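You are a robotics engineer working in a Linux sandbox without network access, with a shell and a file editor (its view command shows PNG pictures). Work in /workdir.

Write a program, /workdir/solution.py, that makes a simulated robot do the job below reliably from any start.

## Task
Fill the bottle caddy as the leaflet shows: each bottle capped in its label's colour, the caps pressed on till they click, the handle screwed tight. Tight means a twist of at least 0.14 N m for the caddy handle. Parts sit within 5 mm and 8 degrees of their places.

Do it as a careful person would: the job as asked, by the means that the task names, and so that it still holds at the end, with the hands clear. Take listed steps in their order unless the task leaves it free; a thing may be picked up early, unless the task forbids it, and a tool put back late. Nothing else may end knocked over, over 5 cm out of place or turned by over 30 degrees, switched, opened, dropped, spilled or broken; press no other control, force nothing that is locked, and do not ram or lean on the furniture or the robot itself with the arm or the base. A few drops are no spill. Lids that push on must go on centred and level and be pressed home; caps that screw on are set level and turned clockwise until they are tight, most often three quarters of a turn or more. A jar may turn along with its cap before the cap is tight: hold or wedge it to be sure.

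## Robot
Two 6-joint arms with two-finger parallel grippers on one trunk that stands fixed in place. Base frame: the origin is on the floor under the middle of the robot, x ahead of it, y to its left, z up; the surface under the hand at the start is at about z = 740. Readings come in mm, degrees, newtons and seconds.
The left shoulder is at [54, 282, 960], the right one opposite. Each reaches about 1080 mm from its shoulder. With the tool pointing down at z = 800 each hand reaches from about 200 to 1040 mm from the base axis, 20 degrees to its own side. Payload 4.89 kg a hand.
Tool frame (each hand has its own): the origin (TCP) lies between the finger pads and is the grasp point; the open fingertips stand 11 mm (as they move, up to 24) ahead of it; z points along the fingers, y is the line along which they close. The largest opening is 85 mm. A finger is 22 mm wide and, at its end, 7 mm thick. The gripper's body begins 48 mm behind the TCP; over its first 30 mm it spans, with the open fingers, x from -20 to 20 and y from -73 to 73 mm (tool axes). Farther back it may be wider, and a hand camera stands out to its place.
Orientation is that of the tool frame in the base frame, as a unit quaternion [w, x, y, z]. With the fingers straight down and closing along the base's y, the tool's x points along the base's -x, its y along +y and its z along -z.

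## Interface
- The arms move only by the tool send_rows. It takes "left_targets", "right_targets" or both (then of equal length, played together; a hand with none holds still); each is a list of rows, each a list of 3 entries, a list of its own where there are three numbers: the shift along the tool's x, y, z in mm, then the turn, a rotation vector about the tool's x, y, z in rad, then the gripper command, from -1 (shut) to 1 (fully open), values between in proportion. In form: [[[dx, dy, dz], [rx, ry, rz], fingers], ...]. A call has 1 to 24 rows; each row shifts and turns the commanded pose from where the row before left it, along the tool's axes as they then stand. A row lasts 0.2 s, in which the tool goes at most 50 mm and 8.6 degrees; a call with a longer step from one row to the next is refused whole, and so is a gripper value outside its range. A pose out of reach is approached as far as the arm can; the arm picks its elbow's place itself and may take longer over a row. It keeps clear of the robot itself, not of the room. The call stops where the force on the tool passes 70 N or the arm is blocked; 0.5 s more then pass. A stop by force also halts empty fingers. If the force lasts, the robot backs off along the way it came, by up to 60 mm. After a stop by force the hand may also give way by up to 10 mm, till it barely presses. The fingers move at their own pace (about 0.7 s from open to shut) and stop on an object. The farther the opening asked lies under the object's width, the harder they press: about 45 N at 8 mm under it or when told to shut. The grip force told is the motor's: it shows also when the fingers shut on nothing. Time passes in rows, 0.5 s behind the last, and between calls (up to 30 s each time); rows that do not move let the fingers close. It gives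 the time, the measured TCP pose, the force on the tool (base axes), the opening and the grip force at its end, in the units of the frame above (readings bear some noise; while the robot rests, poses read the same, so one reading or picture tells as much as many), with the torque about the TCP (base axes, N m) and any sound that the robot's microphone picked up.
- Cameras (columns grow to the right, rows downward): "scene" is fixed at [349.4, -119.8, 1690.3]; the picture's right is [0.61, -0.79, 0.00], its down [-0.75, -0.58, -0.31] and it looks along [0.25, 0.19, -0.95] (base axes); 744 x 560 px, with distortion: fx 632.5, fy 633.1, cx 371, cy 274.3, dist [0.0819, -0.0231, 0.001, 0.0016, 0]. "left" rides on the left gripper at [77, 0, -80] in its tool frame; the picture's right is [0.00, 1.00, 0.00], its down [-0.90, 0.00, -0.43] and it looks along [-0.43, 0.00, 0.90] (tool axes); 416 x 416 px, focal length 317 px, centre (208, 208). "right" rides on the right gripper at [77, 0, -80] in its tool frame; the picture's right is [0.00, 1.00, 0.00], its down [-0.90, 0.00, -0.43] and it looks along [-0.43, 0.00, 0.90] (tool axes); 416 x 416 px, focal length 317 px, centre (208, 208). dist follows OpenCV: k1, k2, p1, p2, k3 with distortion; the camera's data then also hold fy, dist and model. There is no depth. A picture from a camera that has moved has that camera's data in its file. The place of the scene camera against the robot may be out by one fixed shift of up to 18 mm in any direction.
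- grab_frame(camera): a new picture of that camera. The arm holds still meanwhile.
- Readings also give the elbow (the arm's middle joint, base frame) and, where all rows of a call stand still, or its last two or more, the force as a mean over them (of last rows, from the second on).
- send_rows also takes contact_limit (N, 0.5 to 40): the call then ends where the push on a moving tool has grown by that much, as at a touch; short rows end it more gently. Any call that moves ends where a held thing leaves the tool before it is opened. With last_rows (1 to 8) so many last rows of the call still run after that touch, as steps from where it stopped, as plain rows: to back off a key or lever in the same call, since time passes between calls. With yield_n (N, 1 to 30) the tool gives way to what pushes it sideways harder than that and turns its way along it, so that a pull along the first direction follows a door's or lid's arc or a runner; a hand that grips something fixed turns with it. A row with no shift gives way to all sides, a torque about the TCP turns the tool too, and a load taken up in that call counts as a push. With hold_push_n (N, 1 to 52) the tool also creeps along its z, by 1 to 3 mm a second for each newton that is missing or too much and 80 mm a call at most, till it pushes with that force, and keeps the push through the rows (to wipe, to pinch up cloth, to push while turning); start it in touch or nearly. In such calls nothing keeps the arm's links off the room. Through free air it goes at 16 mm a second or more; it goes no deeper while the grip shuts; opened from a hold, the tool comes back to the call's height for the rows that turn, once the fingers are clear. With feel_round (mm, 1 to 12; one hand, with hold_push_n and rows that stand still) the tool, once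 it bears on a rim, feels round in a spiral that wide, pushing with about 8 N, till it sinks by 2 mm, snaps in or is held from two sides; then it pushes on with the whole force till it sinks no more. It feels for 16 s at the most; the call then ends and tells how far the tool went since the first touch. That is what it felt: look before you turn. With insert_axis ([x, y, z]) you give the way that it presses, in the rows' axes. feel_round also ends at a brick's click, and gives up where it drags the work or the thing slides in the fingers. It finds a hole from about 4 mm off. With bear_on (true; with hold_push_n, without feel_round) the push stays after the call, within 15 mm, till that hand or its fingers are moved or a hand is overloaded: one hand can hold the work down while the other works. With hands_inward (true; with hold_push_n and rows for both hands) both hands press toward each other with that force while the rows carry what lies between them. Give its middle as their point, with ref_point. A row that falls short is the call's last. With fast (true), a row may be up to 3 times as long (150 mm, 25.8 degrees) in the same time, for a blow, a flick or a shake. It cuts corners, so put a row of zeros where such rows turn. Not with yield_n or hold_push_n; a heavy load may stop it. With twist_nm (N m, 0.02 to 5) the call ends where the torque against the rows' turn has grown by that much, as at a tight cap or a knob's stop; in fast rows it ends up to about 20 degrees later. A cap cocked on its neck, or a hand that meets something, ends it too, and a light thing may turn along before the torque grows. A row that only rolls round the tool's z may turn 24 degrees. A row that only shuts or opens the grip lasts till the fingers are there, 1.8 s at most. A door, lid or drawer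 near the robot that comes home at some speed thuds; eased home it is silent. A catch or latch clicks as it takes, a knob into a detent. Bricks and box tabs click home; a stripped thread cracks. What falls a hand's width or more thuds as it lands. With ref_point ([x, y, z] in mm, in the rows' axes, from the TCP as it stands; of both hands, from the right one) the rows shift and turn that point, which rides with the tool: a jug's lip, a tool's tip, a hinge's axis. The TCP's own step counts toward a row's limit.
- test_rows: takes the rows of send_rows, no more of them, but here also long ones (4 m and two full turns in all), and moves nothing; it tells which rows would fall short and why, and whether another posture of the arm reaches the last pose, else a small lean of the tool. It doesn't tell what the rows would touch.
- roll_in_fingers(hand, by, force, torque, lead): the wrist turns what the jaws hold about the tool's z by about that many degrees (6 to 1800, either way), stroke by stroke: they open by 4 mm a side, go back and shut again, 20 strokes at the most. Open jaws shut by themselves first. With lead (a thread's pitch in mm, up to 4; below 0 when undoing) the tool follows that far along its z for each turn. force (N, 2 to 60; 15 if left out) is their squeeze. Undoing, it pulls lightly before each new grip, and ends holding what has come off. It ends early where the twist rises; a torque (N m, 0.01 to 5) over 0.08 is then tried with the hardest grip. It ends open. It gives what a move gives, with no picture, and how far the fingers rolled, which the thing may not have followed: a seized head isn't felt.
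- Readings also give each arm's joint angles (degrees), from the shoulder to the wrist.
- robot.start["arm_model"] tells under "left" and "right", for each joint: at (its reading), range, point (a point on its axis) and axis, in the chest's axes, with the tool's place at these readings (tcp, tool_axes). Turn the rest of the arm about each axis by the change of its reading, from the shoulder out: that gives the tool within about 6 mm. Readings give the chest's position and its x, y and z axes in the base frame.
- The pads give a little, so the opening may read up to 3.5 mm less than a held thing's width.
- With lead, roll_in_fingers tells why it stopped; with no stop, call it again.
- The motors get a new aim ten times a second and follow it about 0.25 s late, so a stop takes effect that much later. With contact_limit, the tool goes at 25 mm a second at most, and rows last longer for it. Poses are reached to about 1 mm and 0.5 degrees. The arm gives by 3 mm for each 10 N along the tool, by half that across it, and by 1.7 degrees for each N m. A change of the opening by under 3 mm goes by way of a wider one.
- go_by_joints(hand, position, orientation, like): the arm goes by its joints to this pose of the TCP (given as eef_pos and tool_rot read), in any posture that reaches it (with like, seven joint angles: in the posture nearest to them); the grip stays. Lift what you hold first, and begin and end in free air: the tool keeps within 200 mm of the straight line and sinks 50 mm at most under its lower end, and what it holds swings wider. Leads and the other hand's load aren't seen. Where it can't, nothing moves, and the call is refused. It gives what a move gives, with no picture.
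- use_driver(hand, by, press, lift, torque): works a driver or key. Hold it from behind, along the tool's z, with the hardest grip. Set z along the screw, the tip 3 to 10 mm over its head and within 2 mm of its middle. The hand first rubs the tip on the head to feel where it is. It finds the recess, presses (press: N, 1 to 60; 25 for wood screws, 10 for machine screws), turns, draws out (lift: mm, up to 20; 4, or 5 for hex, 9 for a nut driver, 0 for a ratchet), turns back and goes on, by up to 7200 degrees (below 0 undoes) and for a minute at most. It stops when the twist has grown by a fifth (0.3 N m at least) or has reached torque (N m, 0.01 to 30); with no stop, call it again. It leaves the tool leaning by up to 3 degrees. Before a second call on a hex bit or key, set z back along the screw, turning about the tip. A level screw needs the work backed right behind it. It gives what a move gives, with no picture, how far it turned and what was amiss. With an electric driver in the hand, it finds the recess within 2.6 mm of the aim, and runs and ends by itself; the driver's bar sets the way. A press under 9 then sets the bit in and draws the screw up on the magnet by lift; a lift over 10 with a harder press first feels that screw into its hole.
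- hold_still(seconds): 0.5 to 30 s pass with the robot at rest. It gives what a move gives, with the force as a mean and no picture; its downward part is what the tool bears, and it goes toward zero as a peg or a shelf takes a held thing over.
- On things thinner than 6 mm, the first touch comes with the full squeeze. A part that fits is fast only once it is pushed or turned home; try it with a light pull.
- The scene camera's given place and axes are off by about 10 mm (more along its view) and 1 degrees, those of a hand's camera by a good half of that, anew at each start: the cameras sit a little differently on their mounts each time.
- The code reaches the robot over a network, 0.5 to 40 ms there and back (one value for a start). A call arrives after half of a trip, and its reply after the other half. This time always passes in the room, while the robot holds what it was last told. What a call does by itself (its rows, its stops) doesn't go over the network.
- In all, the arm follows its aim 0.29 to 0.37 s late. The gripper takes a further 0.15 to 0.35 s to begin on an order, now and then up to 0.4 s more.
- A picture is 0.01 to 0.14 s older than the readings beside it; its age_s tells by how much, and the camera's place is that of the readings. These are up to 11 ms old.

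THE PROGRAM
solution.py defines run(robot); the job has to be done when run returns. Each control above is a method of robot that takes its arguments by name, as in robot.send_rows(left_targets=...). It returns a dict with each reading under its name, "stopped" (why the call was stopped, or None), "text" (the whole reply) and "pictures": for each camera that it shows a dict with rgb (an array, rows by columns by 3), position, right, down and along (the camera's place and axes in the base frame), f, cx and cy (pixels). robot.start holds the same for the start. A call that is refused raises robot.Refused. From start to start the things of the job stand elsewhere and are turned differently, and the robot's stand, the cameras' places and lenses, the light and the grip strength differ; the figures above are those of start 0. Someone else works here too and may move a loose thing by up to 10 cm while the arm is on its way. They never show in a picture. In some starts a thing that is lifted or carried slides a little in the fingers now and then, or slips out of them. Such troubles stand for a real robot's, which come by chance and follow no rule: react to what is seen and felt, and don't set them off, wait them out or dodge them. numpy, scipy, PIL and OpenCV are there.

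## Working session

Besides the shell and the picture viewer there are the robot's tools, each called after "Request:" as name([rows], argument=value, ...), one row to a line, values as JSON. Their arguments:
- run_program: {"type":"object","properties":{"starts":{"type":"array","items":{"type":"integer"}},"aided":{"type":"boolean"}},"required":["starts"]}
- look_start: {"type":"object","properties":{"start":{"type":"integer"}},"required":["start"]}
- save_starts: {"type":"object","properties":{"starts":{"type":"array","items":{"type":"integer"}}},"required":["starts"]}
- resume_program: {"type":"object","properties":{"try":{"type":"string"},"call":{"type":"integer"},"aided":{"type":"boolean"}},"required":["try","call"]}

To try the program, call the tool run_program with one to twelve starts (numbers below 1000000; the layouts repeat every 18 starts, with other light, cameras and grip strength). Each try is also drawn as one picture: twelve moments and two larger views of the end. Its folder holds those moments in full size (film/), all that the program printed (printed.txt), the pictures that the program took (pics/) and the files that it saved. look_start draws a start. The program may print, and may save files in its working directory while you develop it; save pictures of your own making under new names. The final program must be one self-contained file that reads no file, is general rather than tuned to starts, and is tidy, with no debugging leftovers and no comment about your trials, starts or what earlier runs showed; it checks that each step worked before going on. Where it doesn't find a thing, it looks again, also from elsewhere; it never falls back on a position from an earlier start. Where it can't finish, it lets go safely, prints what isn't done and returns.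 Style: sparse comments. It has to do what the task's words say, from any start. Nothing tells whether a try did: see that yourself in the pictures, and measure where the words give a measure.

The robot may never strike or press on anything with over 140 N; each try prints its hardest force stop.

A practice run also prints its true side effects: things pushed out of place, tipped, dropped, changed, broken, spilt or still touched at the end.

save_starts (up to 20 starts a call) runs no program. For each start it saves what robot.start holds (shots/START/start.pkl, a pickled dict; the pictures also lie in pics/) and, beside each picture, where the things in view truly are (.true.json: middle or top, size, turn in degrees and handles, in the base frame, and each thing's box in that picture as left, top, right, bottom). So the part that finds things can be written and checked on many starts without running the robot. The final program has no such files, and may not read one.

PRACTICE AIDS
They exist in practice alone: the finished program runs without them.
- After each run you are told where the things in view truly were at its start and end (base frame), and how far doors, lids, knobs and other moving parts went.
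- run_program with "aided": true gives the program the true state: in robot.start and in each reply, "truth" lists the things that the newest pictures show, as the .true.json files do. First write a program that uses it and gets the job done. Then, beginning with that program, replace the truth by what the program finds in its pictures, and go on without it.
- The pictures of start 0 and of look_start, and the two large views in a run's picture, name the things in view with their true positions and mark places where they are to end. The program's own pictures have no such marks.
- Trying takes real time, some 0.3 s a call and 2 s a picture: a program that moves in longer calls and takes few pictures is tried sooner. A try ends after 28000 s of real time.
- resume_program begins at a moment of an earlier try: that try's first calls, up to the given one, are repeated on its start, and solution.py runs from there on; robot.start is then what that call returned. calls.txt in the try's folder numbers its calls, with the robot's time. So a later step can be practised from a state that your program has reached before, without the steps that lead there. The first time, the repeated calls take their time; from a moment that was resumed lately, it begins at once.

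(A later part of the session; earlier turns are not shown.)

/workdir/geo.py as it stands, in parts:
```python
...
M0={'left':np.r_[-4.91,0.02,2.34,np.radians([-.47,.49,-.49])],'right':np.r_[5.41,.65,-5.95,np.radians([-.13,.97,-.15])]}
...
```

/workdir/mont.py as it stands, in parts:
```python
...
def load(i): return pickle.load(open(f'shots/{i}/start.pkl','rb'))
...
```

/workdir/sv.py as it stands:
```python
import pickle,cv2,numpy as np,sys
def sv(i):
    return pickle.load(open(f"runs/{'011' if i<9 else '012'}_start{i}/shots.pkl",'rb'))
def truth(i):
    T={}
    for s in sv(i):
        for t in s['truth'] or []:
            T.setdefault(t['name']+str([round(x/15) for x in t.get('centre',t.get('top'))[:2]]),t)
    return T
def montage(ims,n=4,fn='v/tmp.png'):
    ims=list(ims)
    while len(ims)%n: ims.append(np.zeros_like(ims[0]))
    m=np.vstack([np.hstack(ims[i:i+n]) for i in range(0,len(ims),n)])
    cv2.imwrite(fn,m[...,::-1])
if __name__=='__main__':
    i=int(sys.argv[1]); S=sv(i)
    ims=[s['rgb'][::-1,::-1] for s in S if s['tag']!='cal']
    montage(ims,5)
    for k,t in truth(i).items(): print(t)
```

View /workdir/v/tmp.png

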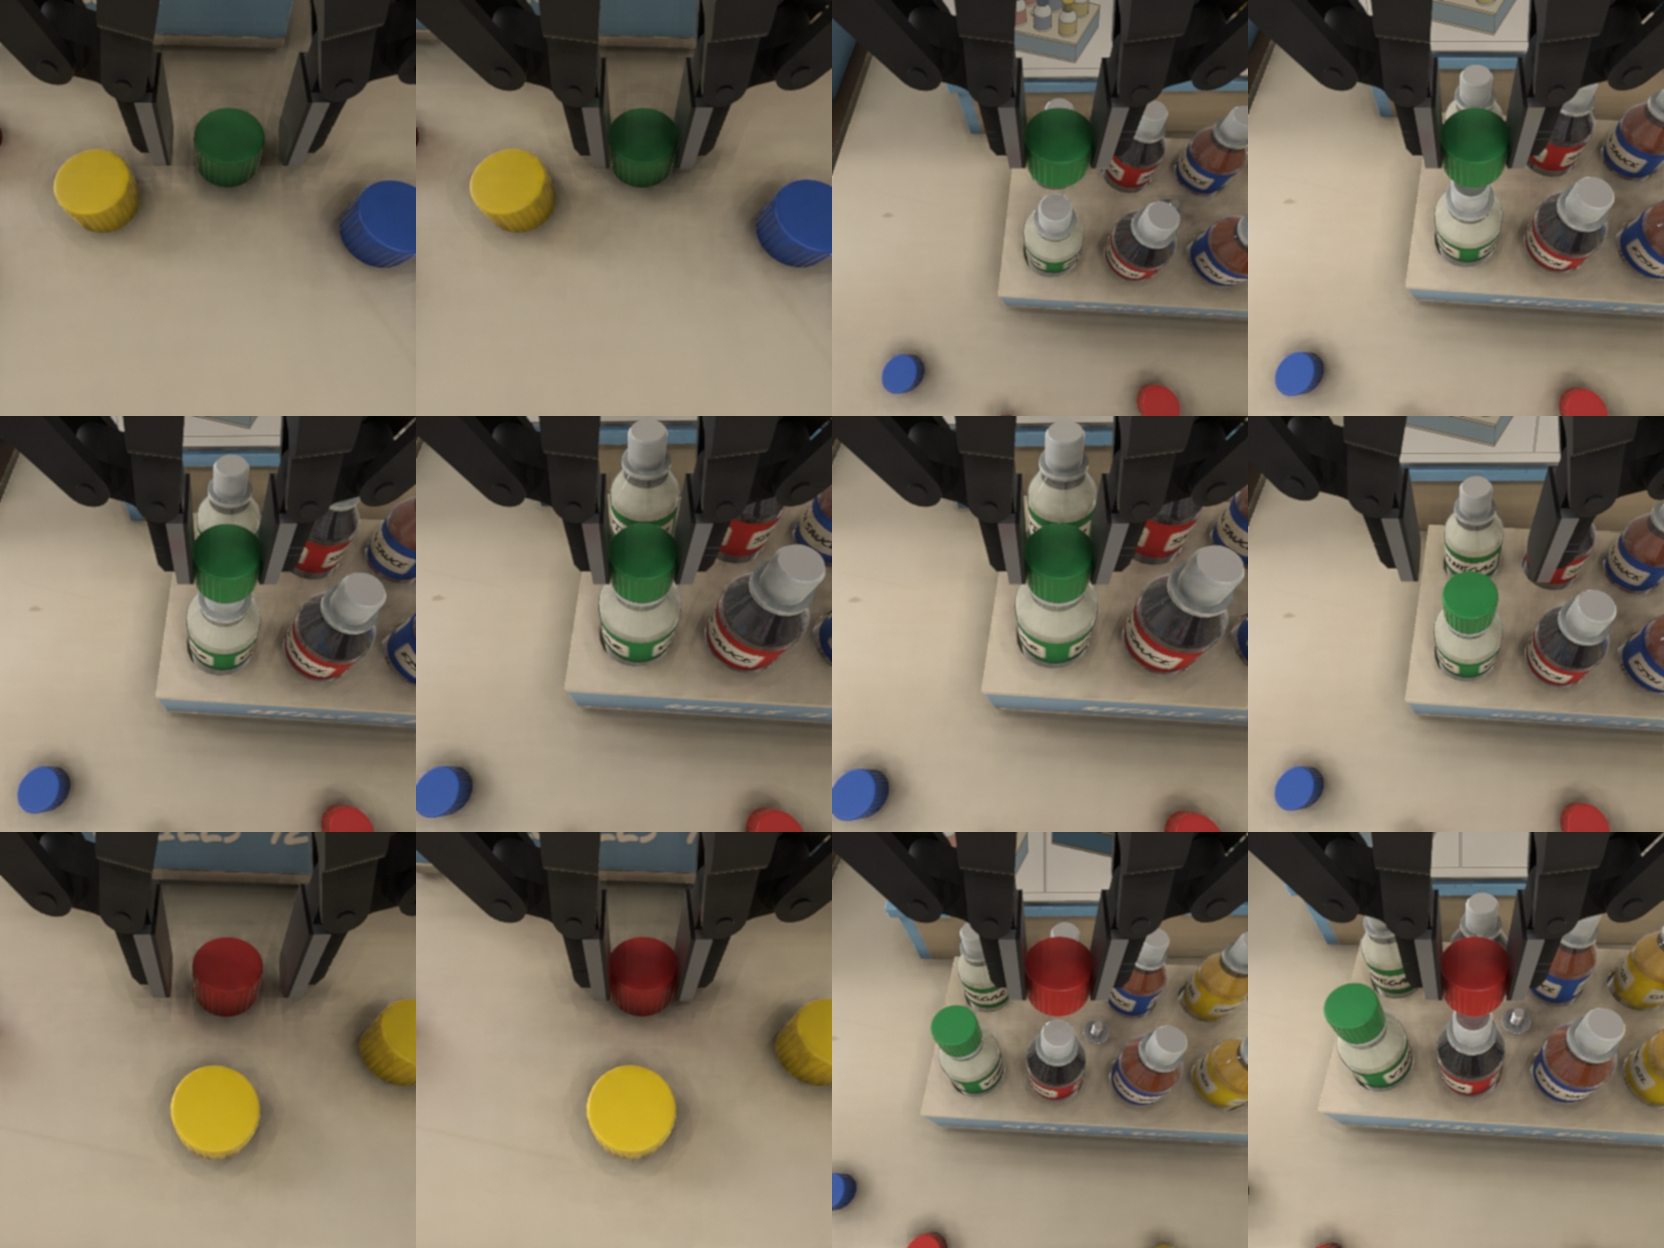

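```bash
mkdir -p /workdir/dev; cd /workdir; cat > dev/p1_base.py <<'E'
"""Fills the bottle caddy as its leaflet shows: bottles, then caps, then the handle."""
from dataclasses import dataclass, field

import cv2
import numpy as np
from scipy.ndimage import map_coordinates
from scipy.optimize import least_squares
from scipy.spatial.transform import Rotation

# Heights in the base frame and sizes of the parts, in mm.
TABLE, FLOOR, PLATE, STUD = 740.0, 748.0, 795.0, 811.0
CADDY_HALF = np.array([76.0, 134.0])
HOLE_RADIUS = 22.3
HOLES = np.array([[x, y] for y in (96.0, 32.0, -32.0, -96.0) for x in (38.0, -38.0)])
BOTTLE_RADIUS, BOTTLE_HEIGHT, NECK_RADIUS = 21.0, 122.0, 10.0
CAP_RADIUS, CAP_HEIGHT = 14.0, 18.0
HANDLE_HEIGHT, BAR_HALF, BAR_RADIUS, SHAFT_RADIUS = 126.0, 28.0, 8.5, 7.0
COLOURS = ("green", "red", "blue", "yellow")
UP = np.array([0.0, 0.0, 1.0])


def unit(v):
    return v / np.maximum(np.linalg.norm(v, axis=-1, keepdims=True), 1e-9)


def at(xy, z):
    xy = np.asarray(xy, float)[..., :2]
    return np.concatenate([xy, np.broadcast_to(np.asarray(z, float)[..., None], xy.shape[:-1] + (1,))], -1)


def heading(degrees):
    angle = np.radians(degrees)
    return np.stack([np.cos(angle), np.sin(angle), 0 * angle], -1)


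def ring(count):
    return heading(np.arange(count) * 360.0 / count)


def placed(pose, points):
    """Points given in a frame (x, y, degrees) that stands on the floor, in the base frame."""
    points = np.asarray(points, float)
    turned = points[..., :1] * heading(pose[2]) + points[..., 1:2] * heading(pose[2] + 90)
    return turned + at(pose, 0) + (points[..., 2:] * UP if points.shape[-1] > 2 else 0)


def within(pose, points):
    offset = np.asarray(points, float) - at(pose, 0)
    return np.stack([offset @ heading(pose[2]), offset @ heading(pose[2] + 90), offset[..., 2]], -1)


def ramp(value, zero, one):
    return np.clip((value - zero) / (one - zero), 0, 1)


def box_corners(xs, ys, zs):
    return np.array([[x, y, z] for x in xs for y in ys for z in zs], float)


def tip_reach(width):
    return 24.0 - 13.0 * (width / 85.0) ** 2.5
E
cat > dev/p2_view.py <<'E'


class Camera:
    """Where a hand camera sits; `error` is its fitted shift (mm) and turn (rad) in its own axes."""

    def __init__(self, picture, tcp, tool):
        axes = picture_axes(picture)
        self.offset = axes.T @ (np.array(picture["position"]) - tcp)
        self.to_tool = axes.T @ tool
        self.error = np.zeros(6)
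        self.calibrated = False


def picture_axes(picture):
    u, _, vt = np.linalg.svd(np.array([picture["right"], picture["down"], picture["along"]]).T)
    return u @ vt


class View:
    """One picture with its geometry and its colours relative to the table's."""

    def __init__(self, picture, camera, tcp, width):
        self.camera, self.tcp, self.width = camera, np.array(tcp, float), width
        self.given = picture_axes(picture)
        self.tool = self.given @ camera.to_tool
        self.focal, self.centre = picture["f"], np.array([picture["cx"], picture["cy"]])
        self.rgb = picture["rgb"]
        self.size = self.rgb.shape[1::-1]
        self.aim()
        self.balance()

    def aim(self, error=None):
        error = self.camera.error if error is None else error
        self.origin = self.tcp + self.given @ (self.camera.offset + error[:3])
        self.axes = self.given @ Rotation.from_rotvec(error[3:]).as_matrix()

    def project(self, points):
        local = (points - self.origin) @ self.axes
        return local[..., :2] / np.maximum(local[..., 2:], 1.0) * self.focal + self.centre

    def on_level(self, pixels, z):
        flat = (np.asarray(pixels, float) - self.centre) / self.focal
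        rays = at(flat, 1.0) @ self.axes.T
        return self.origin + rays * ((z - self.origin[2]) / np.minimum(rays[..., 2:], -1e-3))

    def cover(self, solids, margin=0):
        """Mask of the pixels that show any of the convex solids, each given by its corners."""
        mask = np.zeros(self.size[::-1], np.uint8)
        for corners in solids:
            hull = cv2.convexHull(np.clip(self.project(corners), -4000, 4000).round().astype(np.int32))
            cv2.fillConvexPoly(mask, hull, 1)
            if margin:
                cv2.polylines(mask, [hull], True, 1, 2 * margin)
        return mask > 0

    def finger_mask(self):
        half, tip = self.width / 2, tip_reach(self.width)
        parts = []
        for side in (-1, 1):
            pad = box_corners((-11, 11), (side * half, side * (half + 8)), (tip, tip - 38))
            knuckle = box_corners((-19, 19), (side * (half + 2), side * (half + 30)), (tip - 44,))
            root = box_corners((-20, 20), (side * 5, side * 73), (-50, -75))
            parts += [np.vstack([pad[1::2], knuckle]), np.vstack([pad, knuckle * [.6, 1, 1] - [0, side * 8, 0]]), np.vstack([knuckle, root])]
        return self.cover([self.tcp + part @ self.tool.T for part in parts], 2 if self.camera.calibrated else 20)

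    def balance(self):
        self.clear = ~self.finger_mask()
        smooth = cv2.GaussianBlur(self.rgb.astype(np.float32), (0, 0), 0.7) + 6
        logs = np.log(smooth)
        red, blue, light = logs[..., 0] - logs[..., 1], logs[..., 2] - logs[..., 1], np.log(smooth.mean(2))
        beige = self.clear & (abs(red - 0.1) < 0.16) & (abs(blue + 0.2) < 0.17) & (light > np.percentile(light, 35))
        beige = beige if beige.sum() > 500 else self.clear
        self.table = np.array([np.median(channel[beige]) for channel in (red, blue, light)])
        self.red, self.blue, self.light = red - self.table[0], blue - self.table[1], light - self.table[2]
E
cat > dev/h.py <<'E'
import sys,pickle,glob,os
sys.path.insert(0,'/workdir')
src=''.join(open(f).read() for f in sorted(glob.glob('/workdir/dev/p[0-9]_*.py')))
exec(compile(src,'all','exec'))
from sv import sv,montage
np.set_printoptions(precision=2,suppress=True,linewidth=200)
def Q(q): return Rotation.from_quat([q[1],q[2],q[3],q[0]]).as_matrix()
def mkviews(S,cams=None):
    cams={} if cams is None else cams; V=[]
    for s in S:
        h=s['cam']; r=s['read']
        if h=='scene': continue
        if h not in cams: cams[h]=Camera(s,np.array(r[h+'_eef_pos']),Q(r[h+'_tool_rot']))
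        v=View(s,cams[h],r[h+'_eef_pos'],r[h+'_width']); v.tag=s['tag']; v.hand=h; v.truth=s.get('truth'); V.append(v)
    return V,cams
def show(v,pts=None,mask=None,k=1):
    im=v.rgb.copy()
    if mask is not None:
        e=cv2.morphologyEx(mask.astype(np.uint8),cv2.MORPH_GRADIENT,np.ones((2,2),np.uint8))>0; im[e]=(255,0,255)
    if k>1: im=cv2.resize(im,None,fx=k,fy=k,interpolation=cv2.INTER_CUBIC)
    if pts is not None:
        for p in (v.project(np.asarray(pts,float).reshape(-1,3))+.5)*k-.5:
            if np.all(abs(p)<5000): cv2.circle(im,tuple(np.round(p*16).astype(int)),16,(0,255,255),-1,cv2.LINE_AA,4)
    return np.ascontiguousarray(im[::-1,::-1])
E
cat > dev/t1.py <<'E'
from h import *
from geo import M0
for i in range(18):
    V,c=mkviews(sv(i))
    for h in('right','left'):
        T=np.array([v.table for v in V if v.hand==h]); print(i,h,T[:,:2].mean(0),T[:,:2].std(0),np.exp(T[:,2]).round())
ims=[]
for r,ks in(('005',[0,2,3,14,15,21,22]),('007',[0,1,7]),('008',[1,2])):
    S=pickle.load(open(f'/workdir/runs/{r}_start0/shots.pkl','rb'))
    V,c=mkviews([S[k] for k in ks])
    for h in c: c[h].error=M0[h]; c[h].calibrated=True
    for v in V: v.aim(); v.balance(); im=show(v,mask=v.clear); im=np.clip(255*(im/255.)**.6,0,255).astype(np.uint8); ims.append(im)
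montage(ims,4,'/workdir/v/tmp.png')
E
cd /workdir; python dev/t1.py
```

```text
0 right [ 0.08 -0.15] [0.   0.01] [168. 163. 169. 174. 160. 160. 168. 138. 147. 165. 174.]
0 left [ 0.07 -0.14] [0. 0.] [186. 178. 163. 196. 176. 181. 177. 136. 162. 184. 181.]
1 right [ 0.14 -0.18] [0. 0.] [208. 192. 197. 201. 184. 174. 175. 168. 173. 216. 205.]
1 left [ 0.12 -0.16] [0. 0.] [189. 207. 190. 187. 212. 193. 193. 181. 189. 211. 203.]
2 right [ 0.11 -0.19] [0.   0.01] [128. 111. 127. 134. 129. 120. 120. 105. 109. 141. 142.]
2 left [ 0.09 -0.18] [0. 0.] [164. 151. 154. 160. 162. 165. 179. 140. 143. 168. 165.]
3 right [ 0.15 -0.23] [0.   0.01] [166. 186. 168. 161. 181. 180. 163. 145. 151. 170. 170.]
3 left [ 0.11 -0.16] [0. 0.] [194. 160. 177. 181. 181. 189. 178. 155. 180. 191. 176.]
4 right [ 0.14 -0.19] [0.   0.01] [185. 157. 164. 179. 168. 180. 157. 134. 143. 185. 162.]
4 left [ 0.15 -0.19] [0.01 0.01] [218. 195. 177. 207. 190. 189. 193. 177. 193. 213. 221.]
5 right [ 0.11 -0.21] [0.   0.01] [189. 166. 158. 177. 174. 152. 161. 147. 146. 192. 183.]
5 left [ 0.1 -0.2] [0. 0.] [163. 165. 156. 174. 165. 175. 160. 147. 157. 178. 192.]
6 right [ 0.1  -0.15] [0.   0.01] [174. 181. 186. 171. 181. 166. 172. 133. 134. 163. 179.]
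6 left [ 0.1  -0.15] [0. 0.] [191. 181. 197. 196. 198. 185. 190. 166. 192. 200. 201.]
7 right [ 0.17 -0.23] [0.   0.01] [169. 145. 145. 160. 163. 151. 138. 133. 139. 160. 160.]
7 left [ 0.14 -0.21] [0. 0.] [177. 179. 179. 184. 181. 188. 200. 164. 180. 190. 170.]
8 right [ 0.1  -0.14] [0.   0.01] [191. 194. 194. 198. 185. 188. 175. 162. 176. 218. 206.]
8 left [ 0.1  -0.15] [0. 0.] [173. 177. 171. 170. 183. 183. 175. 157. 178. 186. 197.]
9 right [ 0.1  -0.15] [0.   0.01] [151. 143. 156. 157. 164. 159. 156. 133. 147. 170. 162.]
9 left [ 0.14 -0.18] [0. 0.] [167. 156. 157. 166. 167. 163. 164. 149. 169. 160. 168.]
10 right [ 0.07 -0.15] [0.   0.01] [106. 100. 101. 103. 101. 109.  87.  92.  91. 107. 103.]
10 left [ 0.09 -0.15] [0. 0.] [194. 174. 175. 210. 180. 202. 191. 160. 180. 188. 206.]
11 right [ 0.12 -0.14] [0.   0.01] [156. 166. 136. 145. 156. 157. 146. 133. 134. 178. 169.]
11 left [ 0.12 -0.12] [0.   0.01] [156. 156. 167. 166. 158. 168. 166. 148. 154. 171. 166.]
12 right [ 0.13 -0.18] [0.   0.01] [177. 163. 181. 187. 175. 174. 156. 133. 146. 163. 198.]
12 left [ 0.1 -0.2] [0. 0.] [203. 187. 193. 208. 207. 219. 185. 187. 216. 203. 204.]
13 right [ 0.09 -0.06] [0.   0.01] [162. 146. 154. 155. 157. 153. 144. 140. 140. 167. 165.]
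13 left [ 0.06 -0.09] [0. 0.] [183. 169. 138. 158. 154. 152. 147. 132. 159. 174. 166.]
14 right [ 0.11 -0.17] [0. 0.] [188. 177. 175. 182. 180. 206. 176. 172. 158. 180. 185.]
14 left [ 0.07 -0.15] [0. 0.] [177. 208. 190. 194. 185. 183. 177. 169. 178. 192. 194.]
15 right [ 0.14 -0.13] [0.   0.01] [173. 178. 169. 172. 156. 174. 182. 150. 161. 164. 185.]
15 left [ 0.09 -0.12] [0. 0.] [197. 199. 196. 199. 200. 196. 208. 181. 194. 183. 207.]
16 right [ 0.08 -0.16] [0. 0.] [199. 176. 175. 193. 196. 188. 174. 159. 166. 202. 179.]
16 left [ 0.05 -0.15] [0. 0.] [217. 205. 189. 201. 199. 213. 185. 193. 197. 206. 211.]
17 right [ 0.1  -0.19] [0.   0.01] [171. 184. 146. 166. 162. 154. 145. 125. 138. 149. 174.]
17 left [ 0.08 -0.15] [0. 0.] [185. 198. 183. 170. 201. 186. 174. 165. 188. 208. 187.]
```

View /workdir/v/tmp.png

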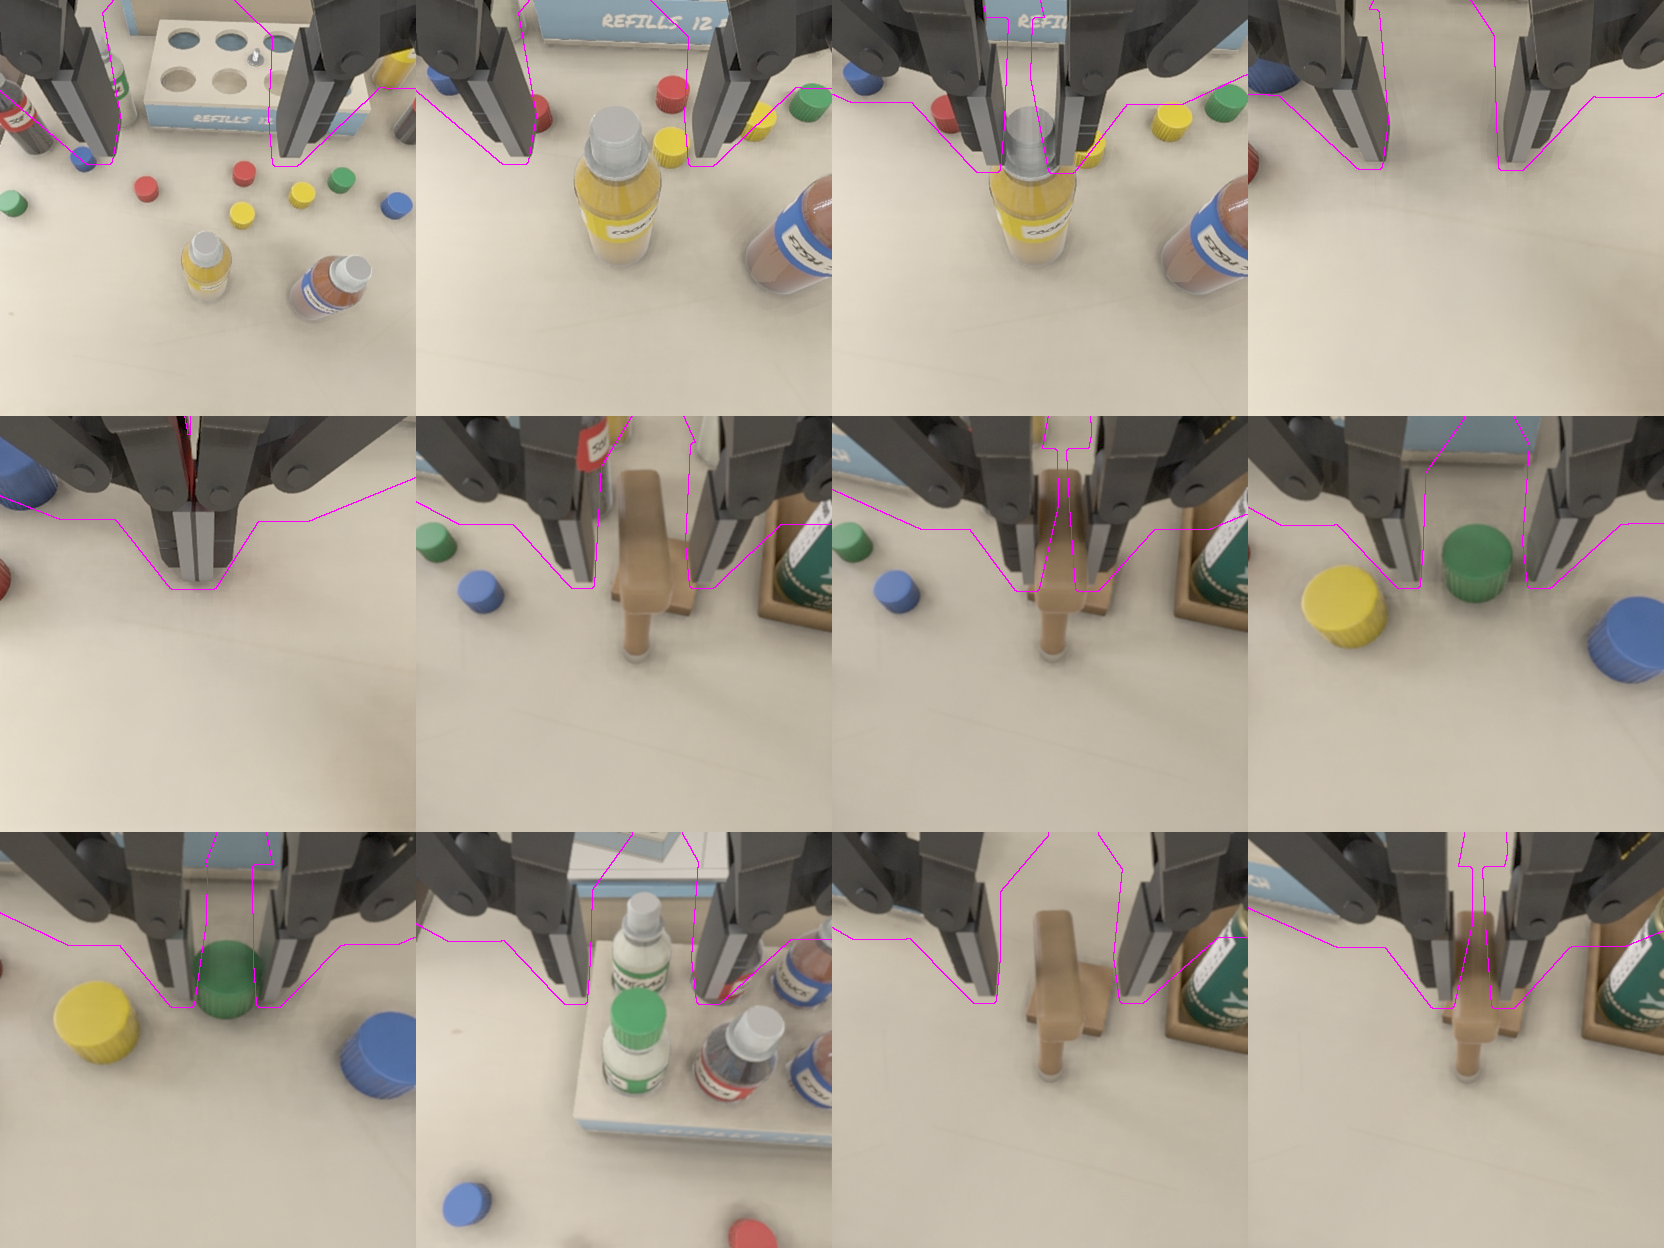

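```bash
cd /workdir; python - <<'E'
import re
s=open('dev/p1_base.py').read()
s=s[:s.index('def tip_reach')]+'''def tip_reach(width):
    return 24.0 - 13.0 * (width / 85.0) ** 2.5


def finger_boxes(width):
    """Pad, knuckle and root of both fingers, as x, y and z spans in the tool frame."""
    half, tip = width / 2, tip_reach(width)
    boxes = [((-11, 11), (half, half + 9), (tip - 20, tip)),
             ((-11, 11), (half, half + 14), (tip - 40, tip - 20)),
             ((-19, 19), (half, half + 20), (tip - 52, tip - 40)),
             ((-14, 14), (half + 20, half + 33), (tip - 62, tip - 42)),
             ((-20, 20), (half / 2, half + 30), (-50, tip - 52)),
             ((-20, 20), (0, 73), (-78, -50))]
    return boxes + [(xs, (-ys[1], -ys[0]), zs) for xs, ys, zs in boxes]
'''
open('dev/p1_base.py','w').write(s)
s=open('dev/p2_view.py').read()
s=s[:s.index('    def finger_mask')]+'''    def balance(self):
        fingers = [self.tcp + box_corners(*box) @ self.tool.T for box in finger_boxes(self.width)]
        self.clear = ~self.cover(fingers, 3 if self.camera.calibrated else 22)
        smooth = cv2.GaussianBlur(self.rgb.astype(np.float32), (0, 0), 0.7) + 6
        logs = np.log(smooth)
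        red, blue, light = logs[..., 0] - logs[..., 1], logs[..., 2] - logs[..., 1], np.log(smooth.mean(2))
        beige = self.clear & (abs(red - 0.1) < 0.16) & (abs(blue + 0.18) < 0.17) & (light > np.percentile(light, 35))
        beige = beige if beige.sum() > 500 else self.clear
        self.table = np.array([np.median(channel[beige]) for channel in (red, blue, light)])
        self.red, self.blue, self.light = red - self.table[0], blue - self.table[1], light - self.table[2]

    def sample(self, image, points, clear=None):
        """Values of the image at the points, NaN where they are out of sight."""
        return read_pixels(image, self.project(points), self.clear if clear is None else clear)


def read_pixels(image, pixels, clear):
    masked = np.where(clear, image, np.nan).astype(np.float32)
    rows_columns = [pixels[..., 1].ravel(), pixels[..., 0].ravel()]
    return map_coordinates(masked, rows_columns, order=1, cval=np.nan).reshape(pixels.shape[:-1])


def grid(centre, half, step):
    xs, ys = (np.arange(-h, h + step / 2, step) + c for c, h in zip(centre[:2], np.broadcast_to(half, 2)))
    return np.stack(np.meshgrid(xs, ys, indexing="ij"), -1)


def mean_seen(values, axis=-1, least=0.5):
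    """Mean over the values in sight; NaN where fewer than the share `least` are."""
    seen = np.isfinite(values)
    mean = np.where(seen, values, 0).sum(axis) / np.maximum(seen.sum(axis), 1)
    return np.where(seen.mean(axis) >= least, mean, np.nan)


def find_edges(image, clear, pixels, normals, reach):
    """Where the image rises most along each normal, within `reach` pixels, and by how much."""
    steps = np.arange(-reach - 1, reach + 1.01, 0.5)
    profile = read_pixels(image, pixels[:, None] + steps[:, None] * normals[:, None], clear)
    whole = np.isfinite(profile).all(1)
    rise = np.nan_to_num(profile[:, 2:] - profile[:, :-2])
    best = np.argmax(rise[:, 1:-1], 1) + 1
    before, peak, after = (rise[np.arange(len(best)), best + k] for k in (-1, 0, 1))
    shift = steps[best + 1] + 0.25 * np.clip((before - after) / np.minimum(before - 2 * peak + after, -1e-9), -2, 2)
    return pixels + shift[:, None] * normals, np.where(whole & (peak >= before) & (peak >= after), peak, 0)
'''
open('dev/p2_view.py','w').write(s)
E
cat > dev/p3_caddy.py <<'E'


def spot_caddy(view):
    """Rough pose of the empty caddy from the pattern of its dark holes, and how clear that is."""
    cells = grid(view.on_level(view.centre, PLATE), 300, 3)
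    plan = view.sample(view.light, at(cells, PLATE))

    def shifted(image, offsets):
        padded = np.pad(image, 50, constant_values=np.nan)
        return np.stack([padded[50 + i:50 + i + len(image), 50 + j:50 + j + len(image)]
                         for i, j in np.round(offsets[:, :2] / 3).astype(int)], -1)

    rim = shifted(plan, 29 * ring(16))
    hollow = mean_seen(shifted(plan, 16 * ring(16)))
    evenness = mean_seen(abs(rim - mean_seen(rim)[..., None]))
    holes = np.clip(mean_seen(rim) - hollow - evenness, -0.1, 0.15)
    best = (0.0, None)
    for angle in range(-90, 90, 3):
        score = np.nan_to_num(shifted(holes, placed((0, 0, angle), HOLES))).mean(-1)
        index = np.unravel_index(score.argmax(), score.shape)
        if score[index] > best[0]:
            best = (score[index], np.array([*cells[index], angle]))
    return best[1], best[0] / 0.15


def plate_outline(pose):
    """Points on the rims and borders of the caddy's plate, and the ways that lead onto the plate."""
    round_ = ring(32)[:, :2]
    points = [hole + HOLE_RADIUS * round_ for hole in HOLES]
    inward = [round_] * len(HOLES)
    along = np.linspace(-0.95, 0.95, 32)[:, None]
    for out in np.array([[1, 0], [-1, 0], [0, 1], [0, -1]]):
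        points.append((out + along * out[::-1]) * CADDY_HALF)
        inward.append(np.tile(-out, (32, 1)))
    return at(placed(pose, np.vstack(points)), PLATE), placed((0, 0, pose[2]), np.vstack(inward))


def plate_edges(view, pose, reach, clear):
    points, inward = plate_outline(pose)
    pixels = view.project(points)
    normals = unit(view.project(points + 0.1 * inward) - pixels)
    tangents = unit(view.project(points + 0.1 * np.cross(inward, UP)) - pixels)
    normals = unit(normals - tangents * (normals * tangents).sum(1, keepdims=True))
    edges, rise = find_edges(view.light, clear, pixels, normals, reach)
    return edges, normals, rise > 0.008


def fit_caddy(views, pose, reaches, masks=None, calibrate=False):
    """Fits the caddy's pose to its edges, and with `calibrate` also the camera's place on the hand."""
    camera = views[0].camera
    state = np.concatenate([pose, camera.error]) if calibrate else np.array(pose, float)
    masks = masks or [view.clear for view in views]

    def misses(state, found):
        points = plate_outline(state[:3])[0]
        result = []
        for view, (edges, normals, seen) in zip(views, found):
            view.aim(state[3:] if calibrate else None)
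            result.append(((view.project(points) - edges) * normals).sum(1)[seen])
        prior = state[3:] / np.array([8, 8, 8, 0.02, 0.02, 0.02]) if calibrate else (state - pose) / 50
        return np.concatenate(result + [prior])

    for reach in reaches:
        found = [plate_edges(view, state[:3], reach, mask) for view, mask in zip(views, masks)]
        scale = [1, 1, 0.5, 1, 1, 1, 0.004, 0.004, 0.004][:len(state)]
        state = least_squares(misses, state, args=(found,), loss="cauchy", f_scale=reach / 6, x_scale=scale).x
        close = abs(misses(state, found)) < 0.8
    if calibrate:
        camera.error = state[3:]
    points = plate_outline(state[:3])[0]
    in_sight = sum(np.isfinite(view.sample(view.light, points, mask)).sum() for view, mask in zip(views, masks))
    return state[:3], close.sum() / max(in_sight, 40)
E
cat > dev/t2.py <<'E'
from h import *
import time
out={}
for i in range(18):
    V,c=mkviews(sv(i))
    T=[t for t in V[1].truth if t['name']=='bottle caddy'][0]
    for h in('right','left'):
        W=[v for v in V if v.hand==h]
        t0=time.time(); pose,sc=spot_caddy(W[1]); t1=time.time()
        sc0=spot_caddy(W[0])[1],spot_caddy(W[7])[1]
        p,q=fit_caddy([W[1]],pose,(8,5,3))
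        p,q=fit_caddy(W[1:6],p,(16,12,8,5,3),calibrate=True)
        c[h].calibrated=True
        for v in W: v.aim(); v.balance()
        p,q=fit_caddy(W[1:6],p,(3,2,2),calibrate=True)
        print(i,h,T['centre'][:2],T['yaw']+90,pose.round(),round(sc,2),np.round(sc0,2),'->',p,round(q,2),c[h].error[:3],np.degrees(c[h].error[3:]),round(t1-t0,1),round(time.time()-t1,1))
        out[i,h]=(p,c[h].error)
pickle.dump(out,open('/workdir/dev/cal.pkl','wb'))
E
python dev/t2.py
```

```text
0 right [680.0, -6.0] -3.0 [674. -21.  -6.] 1.0 [0.62 0.54] -> [680.03  -5.44  -3.01] 0.66 [ 6.41  0.47 -6.91] [-0.15  0.92 -0.34] 0.5 1.8
0 left [680.0, -6.0] -3.0 [671.  -9.  -6.] 1.0 [0.5  0.52] -> [680.04  -5.51  -3.03] 0.79 [-2.88 -0.49  2.06] [-0.48  0.45 -0.36] 0.5 1.7
1 right [746.0, -24.0] 0.0 [745. -21.  -3.] 1.0 [0.38 0.45] -> [746.21 -23.38   0.37] 0.8 [-2.56 -5.95 -5.83] [-0.28 -0.15 -0.29] 0.4 1.4
1 left [746.0, -24.0] 0.0 [739. -27.  -3.] 1.0 [0.38 0.46] -> [745.98 -23.35   0.53] 0.82 [ 3.05  4.35 -1.87] [ 0.13 -0.08  0.38] 0.5 1.8
2 right [613.0, 131.0] 1.0 [608. 124.  -3.] 1.0 [0.4  0.47] -> [613.6  131.     0.67] 0.86 [ -4.03   2.91 -11.99] [-0.51  0.77  0.3 ] 0.5 1.9
2 left [613.0, 131.0] 1.0 [618. 123.  -3.] 1.0 [0.87 0.38] -> [613.38 131.     0.8 ] 0.84 [  0.08  -2.7  -18.91] [-0.11  0.29 -0.16] 0.4 1.4
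3 right [622.0, 74.0] -1.0 [614.  70.  -3.] 1.0 [0.44 0.39] -> [622.79  74.57  -0.93] 0.77 [5.67 3.43 3.91] [-0.07 -0.44 -0.23] 0.4 1.7
3 left [622.0, 74.0] -1.0 [621.  72.  -3.] 1.0 [0.75 0.38] -> [622.78  74.36  -1.03] 0.75 [-0.58 -1.63 -2.66] [ 0.17  0.08 -0.26] 0.4 1.5
4 right [737.0, 10.0] 3.0 [728.   9.   0.] 1.0 [0.54 0.43] -> [737.38  10.12   2.57] 0.83 [-2.03  6.67  5.17] [-0.15  0.09  0.57] 0.4 1.3
4 left [737.0, 10.0] 3.0 [731.   3.   0.] 1.0 [0.55 0.43] -> [737.36  10.21   2.5 ] 0.72 [ 0.29  2.35 -5.89] [-0.07  0.23  0.36] 0.4 1.6
5 right [706.0, -73.0] 11.0 [695. -80.   9.] 1.0 [0.56 0.4 ] -> [706.49 -72.5   10.69] 0.83 [3.58 4.19 3.78] [0.01 0.32 0.01] 0.4 1.3
5 left [706.0, -73.0] 11.0 [701. -75.   9.] 1.0 [0.33 0.32] -> [706.35 -72.28  10.73] 0.76 [-0.63  0.52  4.69] [-0.05 -0.37  0.21] 0.3 1.3
6 right [741.0, 86.0] -8.0 [739.  84. -12.] 0.87 [0.41 0.36] -> [741.35  86.41  -8.42] 0.77 [ 1.15  1.81 -2.7 ] [ 0.25 -0.29 -0.04] 0.3 1.4
6 left [741.0, 86.0] -8.0 [743.  82. -12.] 1.0 [0.6  0.38] -> [741.38  86.26  -8.08] 0.84 [ 2.37  0.26 13.49] [ 0.29  0.01 -0.67] 0.4 1.3
7 right [609.0, -34.0] 0.0 [610. -30.  -3.] 1.0 [0.75 0.39] -> [608.68 -34.     0.2 ] 0.78 [-3.21 -1.3   1.08] [0.52 0.05 0.06] 0.4 1.3
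7 left [609.0, -34.0] 0.0 [611. -34.  -3.] 1.0 [0.62 0.41] -> [608.63 -33.89   0.07] 0.87 [-0.13 -6.24 -6.11] [-0.26  0.02  0.45] 0.3 1.2
8 right [726.0, 17.0] 2.0 [729.   5.  -3.] 1.0 [0.55 0.49] -> [725.84  16.43   1.58] 0.8 [ 4.49 -1.26 -6.48] [ 0.15  0.35 -0.22] 0.3 1.3
8 left [726.0, 17.0] 2.0 [719.  10.  -3.] 1.0 [0.42 0.31] -> [725.76  16.59   1.54] 0.76 [-1.74  1.93  2.4 ] [-0.26  0.62 -0.46] 0.3 1.3
9 right [619.0, 109.0] -1.0 [622. 107.  -6.] 1.0 [0.34 0.38] -> [619.05 108.89  -1.24] 0.84 [-2.67 -1.92  0.94] [-0.1   0.41 -0.52] 0.3 1.3
9 left [619.0, 109.0] -1.0 [616. 103.  -3.] 1.0 [0.87 0.4 ] -> [618.96 108.82  -1.25] 0.88 [-1.9  -4.21 -4.44] [-0.41  0.25  0.06] 0.3 1.3
10 right [624.0, 70.0] -3.0 [625.  65.  -6.] 1.0 [0.5  0.45] -> [624.42  70.32  -2.98] 0.68 [ 0.2  -4.15  7.33] [ 0.21  0.28 -0.78] 0.3 1.4
10 left [624.0, 70.0] -3.0 [627.  66.  -6.] 1.0 [0.75 0.5 ] -> [624.23  70.42  -3.02] 0.83 [ 1.67 -0.97 -7.  ] [ 0.5  -0.05  0.12] 0.3 1.3
11 right [639.0, -21.0] -6.0 [636. -24.  -9.] 1.0 [0.62 0.38] -> [639.31 -21.02  -6.48] 0.7 [-1.85 -2.72  4.56] [-0.29 -0.01  0.26] 0.4 1.4
11 left [639.0, -21.0] -6.0 [633. -27.  -9.] 1.0 [0.53 0.36] -> [638.93 -20.85  -6.42] 0.79 [ 2.85 -1.27  5.63] [-0.07  0.08 -0.21] 0.4 1.4
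12 right [710.0, 120.0] 0.0 [708. 115.   3.] 1.0 [0.47 0.4 ] -> [710.01 120.08   0.08] 0.85 [-3.43 -2.53 -7.86] [-0.08  0.43 -0.39] 0.3 1.4
12 left [710.0, 120.0] 0.0 [698. 116.   3.] 1.0 [0.75 0.39] -> [709.91 120.19   0.14] 0.8 [-1.6   3.85 -3.66] [-0.25  0.24 -0.11] 0.4 1.5
13 right [713.0, -21.0] 2.0 [709. -33.   0.] 1.0 [0.61 0.45] -> [713.34 -20.44   2.33] 0.66 [ 5.44  0.83 -4.11] [-0.03  0.15  0.44] 0.3 1.5
13 left [713.0, -21.0] 2.0 [707. -27.   0.] 1.0 [0.35 0.41] -> [713.48 -20.25   2.21] 0.79 [ 2.71 -0.34  1.8 ] [-0.06  0.08 -0.19] 0.4 1.3
14 right [780.0, 23.0] 4.0 [776.  19.   3.] 1.0 [0.47 0.38] -> [779.66  22.68   3.75] 0.73 [ 1.71  3.77 13.69] [ 0.33 -0.04  0.29] 0.4 1.5
14 left [780.0, 23.0] 4.0 [774.  14.   0.] 1.0 [0.43 0.38] -> [779.44  22.73   3.8 ] 0.84 [-2.08  1.43 -5.31] [-0.05  0.52 -0.77] 0.4 1.4
15 right [646.0, -28.0] 0.0 [646. -30.  -3.] 1.0 [0.75 0.42] -> [645.97 -28.09   0.13] 0.8 [ 2.77 -1.48  1.69] [ 0.1  -0.29  0.14] 0.4 1.5
15 left [646.0, -28.0] 0.0 [645. -30.  -3.] 1.0 [0.5  0.45] -> [645.75 -27.93   0.21] 0.8 [-3.52  0.88  5.63] [0.68 0.6  0.12] 0.5 1.9
16 right [660.0, 20.0] 0.0 [644.  16.  -3.] 1.0 [0.54 0.52] -> [660.17  20.32  -0.1 ] 0.83 [ 0.88 10.85 -0.65] [ 0.    0.24 -0.19] 0.5 1.5
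16 left [660.0, 20.0] 0.0 [657.   9.  -3.] 1.0 [0.6  0.44] -> [660.21  20.27   0.14] 0.77 [ 1.14 -1.33  9.22] [ 0.13  1.12 -0.29] 0.4 1.9
17 right [598.0, -78.0] 2.0 [599. -88.  -3.] 1.0 [1.   0.49] -> [598.48 -78.     1.75] 0.71 [ 2.91 -0.45 -1.29] [ 0.27  0.84 -0.19] 0.4 1.4
17 left [598.0, -78.0] 2.0 [594. -84.  -3.] 1.0 [0.55 0.38] -> [598.43 -77.91   1.59] 0.72 [ 3.44  2.72 -1.3 ] [0.29 0.52 0.03] 0.4 1.5
```

```bash
cd /workdir; cat >> dev/h.py <<'E'
CAL=pickle.load(open('/workdir/dev/cal.pkl','rb')) if os.path.exists('/workdir/dev/cal.pkl') else {}
def loaded(i):
    V,c=mkviews(sv(i))
    for h in c: c[h].error=CAL[i,h][1]; c[h].calibrated=True
    for v in V: v.aim(); v.balance()
    T={}
    for v in V:
        for t in v.truth: T[t['name']+str(t['centre'])]=t
    return V,CAL[i,'right'][0],list(T.values())
LAB={'small vinegar bottle':'green','small soy sauce bottle':'red','small fish sauce bottle':'blue','small cooking oil bottle':'yellow'}
def scatter(D,fn,ax=(0,1),lim=((-2,2),(-2.2,2)),S=1100):
    im=np.full((S,S,3),255,np.uint8)
    f=lambda x,y:(int((x-lim[0][0])/(lim[0][1]-lim[0][0])*S),int(S-(y-lim[1][0])/(lim[1][1]-lim[1][0])*S))
    st=.5 if lim[0][1]-lim[0][0]>2 else .1
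    for g in np.arange(-3,3,st):
        cv2.line(im,f(g,-9),f(g,9),(220,)*3 if abs(g)>1e-6 else (0,0,0)); cv2.line(im,f(-9,g),f(9,g),(220,)*3 if abs(g)>1e-6 else (0,0,0))
    for k,(n,(d,col)) in enumerate(D.items()):
        for p in np.array(d):
            if np.isfinite(p).all(): cv2.circle(im,f(p[ax[0]],p[ax[1]]),1,col,-1)
        cv2.putText(im,n,(10,20+20*k),0,.6,col,2)
    cv2.imwrite(fn,im[...,::-1])
E
cat > dev/t3.py <<'E'
from h import *
D={k:([],c) for k,c in dict(cap=(0,0,0),green=(0,170,0),red=(255,0,0),blue=(0,0,255),yellow=(220,200,0),neck=(130,130,130),sh_green=(0,255,200),sh_red=(120,0,60),sh_blue=(150,80,0),sh_yellow=(255,150,0),wood=(255,0,255)).items()}
HT={0:(480.3,-284,13.5)}
for i in range(18):
    V,cad,T=loaded(i)
    print(i,len(T),[t for t in T if 'handle' in t['name'] or ('bottle' not in t['name'])])
    for v in V:
        f=lambda P:np.stack([v.sample(ch,P) for ch in(v.red,v.blue,v.light)],-1)
        for t in T:
            c=np.array(t['centre'])
            if t['name']=='bottle cap': D['cap'][0].extend(f(at(c,758)+6*ring(3)))
            elif t['name'] in LAB:
                d=v.origin-c; a=np.degrees(np.arctan2(d[1],d[0]))
                if np.hypot(*d[:2])>100:
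                    D[LAB[t['name']]][0].extend(f(at(c,816)+21*heading(a+np.array([-40,0,40]))))
                    D['sh_'+LAB[t['name']]][0].extend(f(at(c,830)+18*heading(a+np.array([-40,40]))))
                D['neck'][0].extend(f(at(c,862)+4*ring(2)))
            elif 'handle' in t['name'] and t['tilt']<10: D['wood'][0].extend(f(at(c,t['foot_top_z'][1])+3*ring(4)))
scatter(D,'/workdir/v/a.png'); scatter(D,'/workdir/v/b.png',lim=((-.4,.6),(-.5,.5)))
for k,(d,c) in D.items():
    if d: print(k,np.nanpercentile(np.array(d),[10,50,90],axis=0).T.round(2).tolist())
E
python dev/t3.py
```

```text
0 16 []
1 16 []
2 16 []
3 16 []
4 16 []
5 16 []
6 16 []
7 16 []
8 16 []
9 16 []
10 17 []
11 17 []
12 16 []
13 16 []
14 16 []
15 16 []
16 16 []
17 16 []
cap [[-0.87, -0.41, 1.1], [-1.06, 0.05, 0.7], [-0.75, -0.52, -0.15]]
green [[-0.71, -0.29, -0.1], [-0.45, -0.23, -0.07], [-1.0, -0.64, -0.31]]
red [[0.29, 0.66, 1.1], [-0.05, -0.0, 0.04], [-0.9, -0.69, -0.37]]
blue [[-0.4, -0.1, 0.01], [0.22, 0.44, 0.67], [-0.89, -0.65, -0.35]]
yellow [[0.05, 0.08, 0.11], [-1.32, -0.69, -0.27], [-0.47, -0.28, -0.09]]
neck [[-0.07, -0.05, -0.03], [0.08, 0.11, 0.13], [-0.17, -0.04, 0.18]]
sh_green [[-0.06, -0.05, -0.04], [-0.02, 0.01, 0.03], [-0.18, -0.01, 0.13]]
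sh_red [[-0.05, -0.01, 0.04], [0.06, 0.1, 0.15], [-1.29, -1.05, -0.81]]
sh_blue [[0.3, 0.38, 0.47], [-0.23, -0.13, -0.03], [-0.87, -0.74, -0.56]]
sh_yellow [[0.13, 0.16, 0.18], [-0.88, -0.68, -0.5], [-0.48, -0.33, -0.16]]
```

View /workdir/v/a.png

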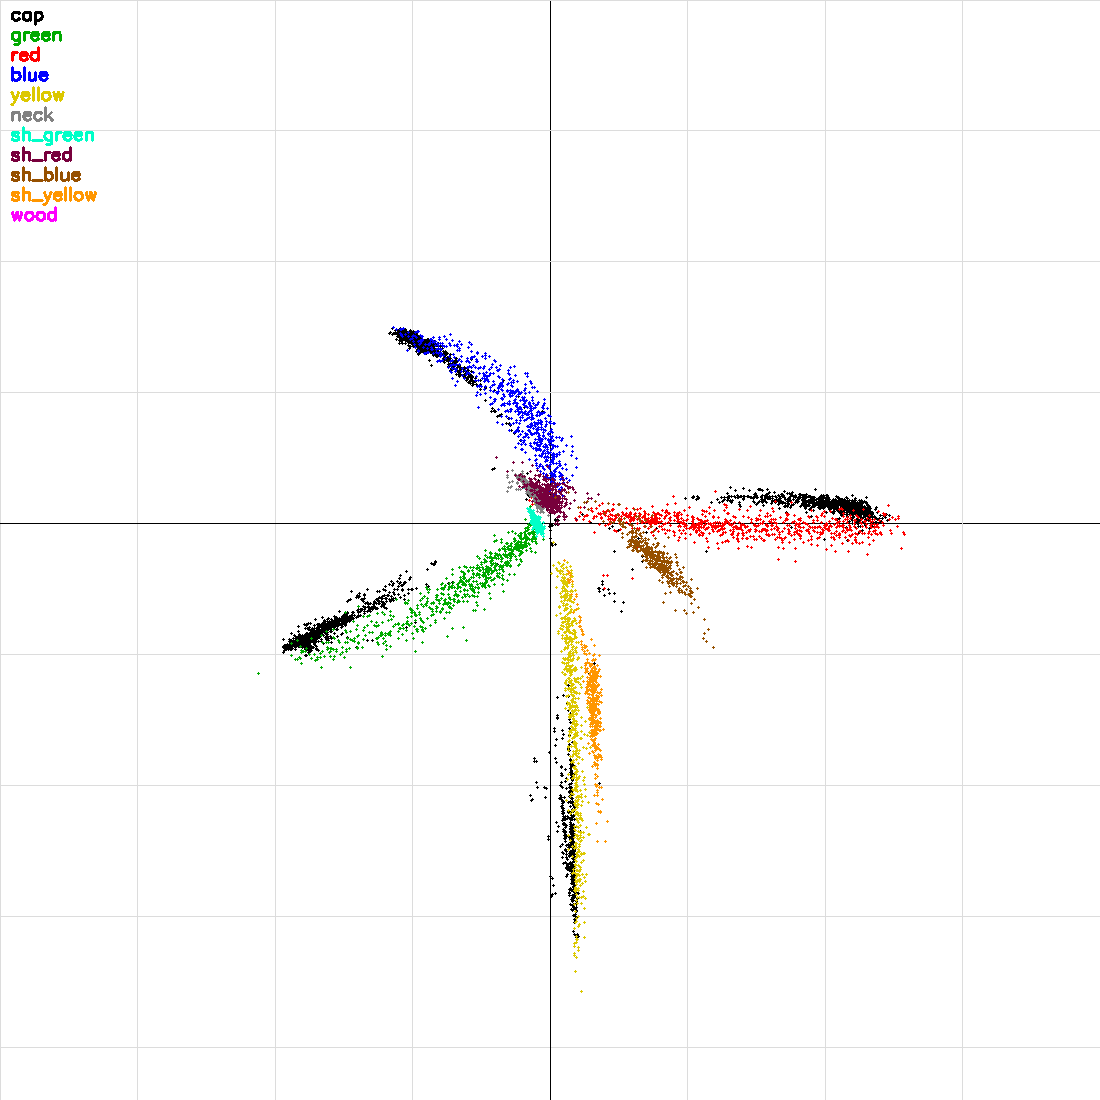

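```bash
cd /workdir; cat > dev/t4.py <<'E'
from h import *
import warnings; warnings.simplefilter('ignore')
def plan(V,c,z,half=(420,560),step=1.5):
    cells=grid(c,half,step)
    A=np.array([np.stack([v.sample(v.rgb[...,k]/np.exp(v.table[2])*170,at(cells,z)) for k in range(3)],-1) for v in V])
    return np.clip(np.nan_to_num(np.nanmedian(A,0)),0,255).astype(np.uint8)[::-1,::-1]
if __name__=='__main__':
    ims=[]
    for i in(0,14,12):
        V,cad,T=loaded(i)
        ims+=[plan(V,cad,z) for z in(742,822)]
    montage(ims,2,'/workdir/v/a.png')
E
python dev/t4.py
```

```text
(no output)
```

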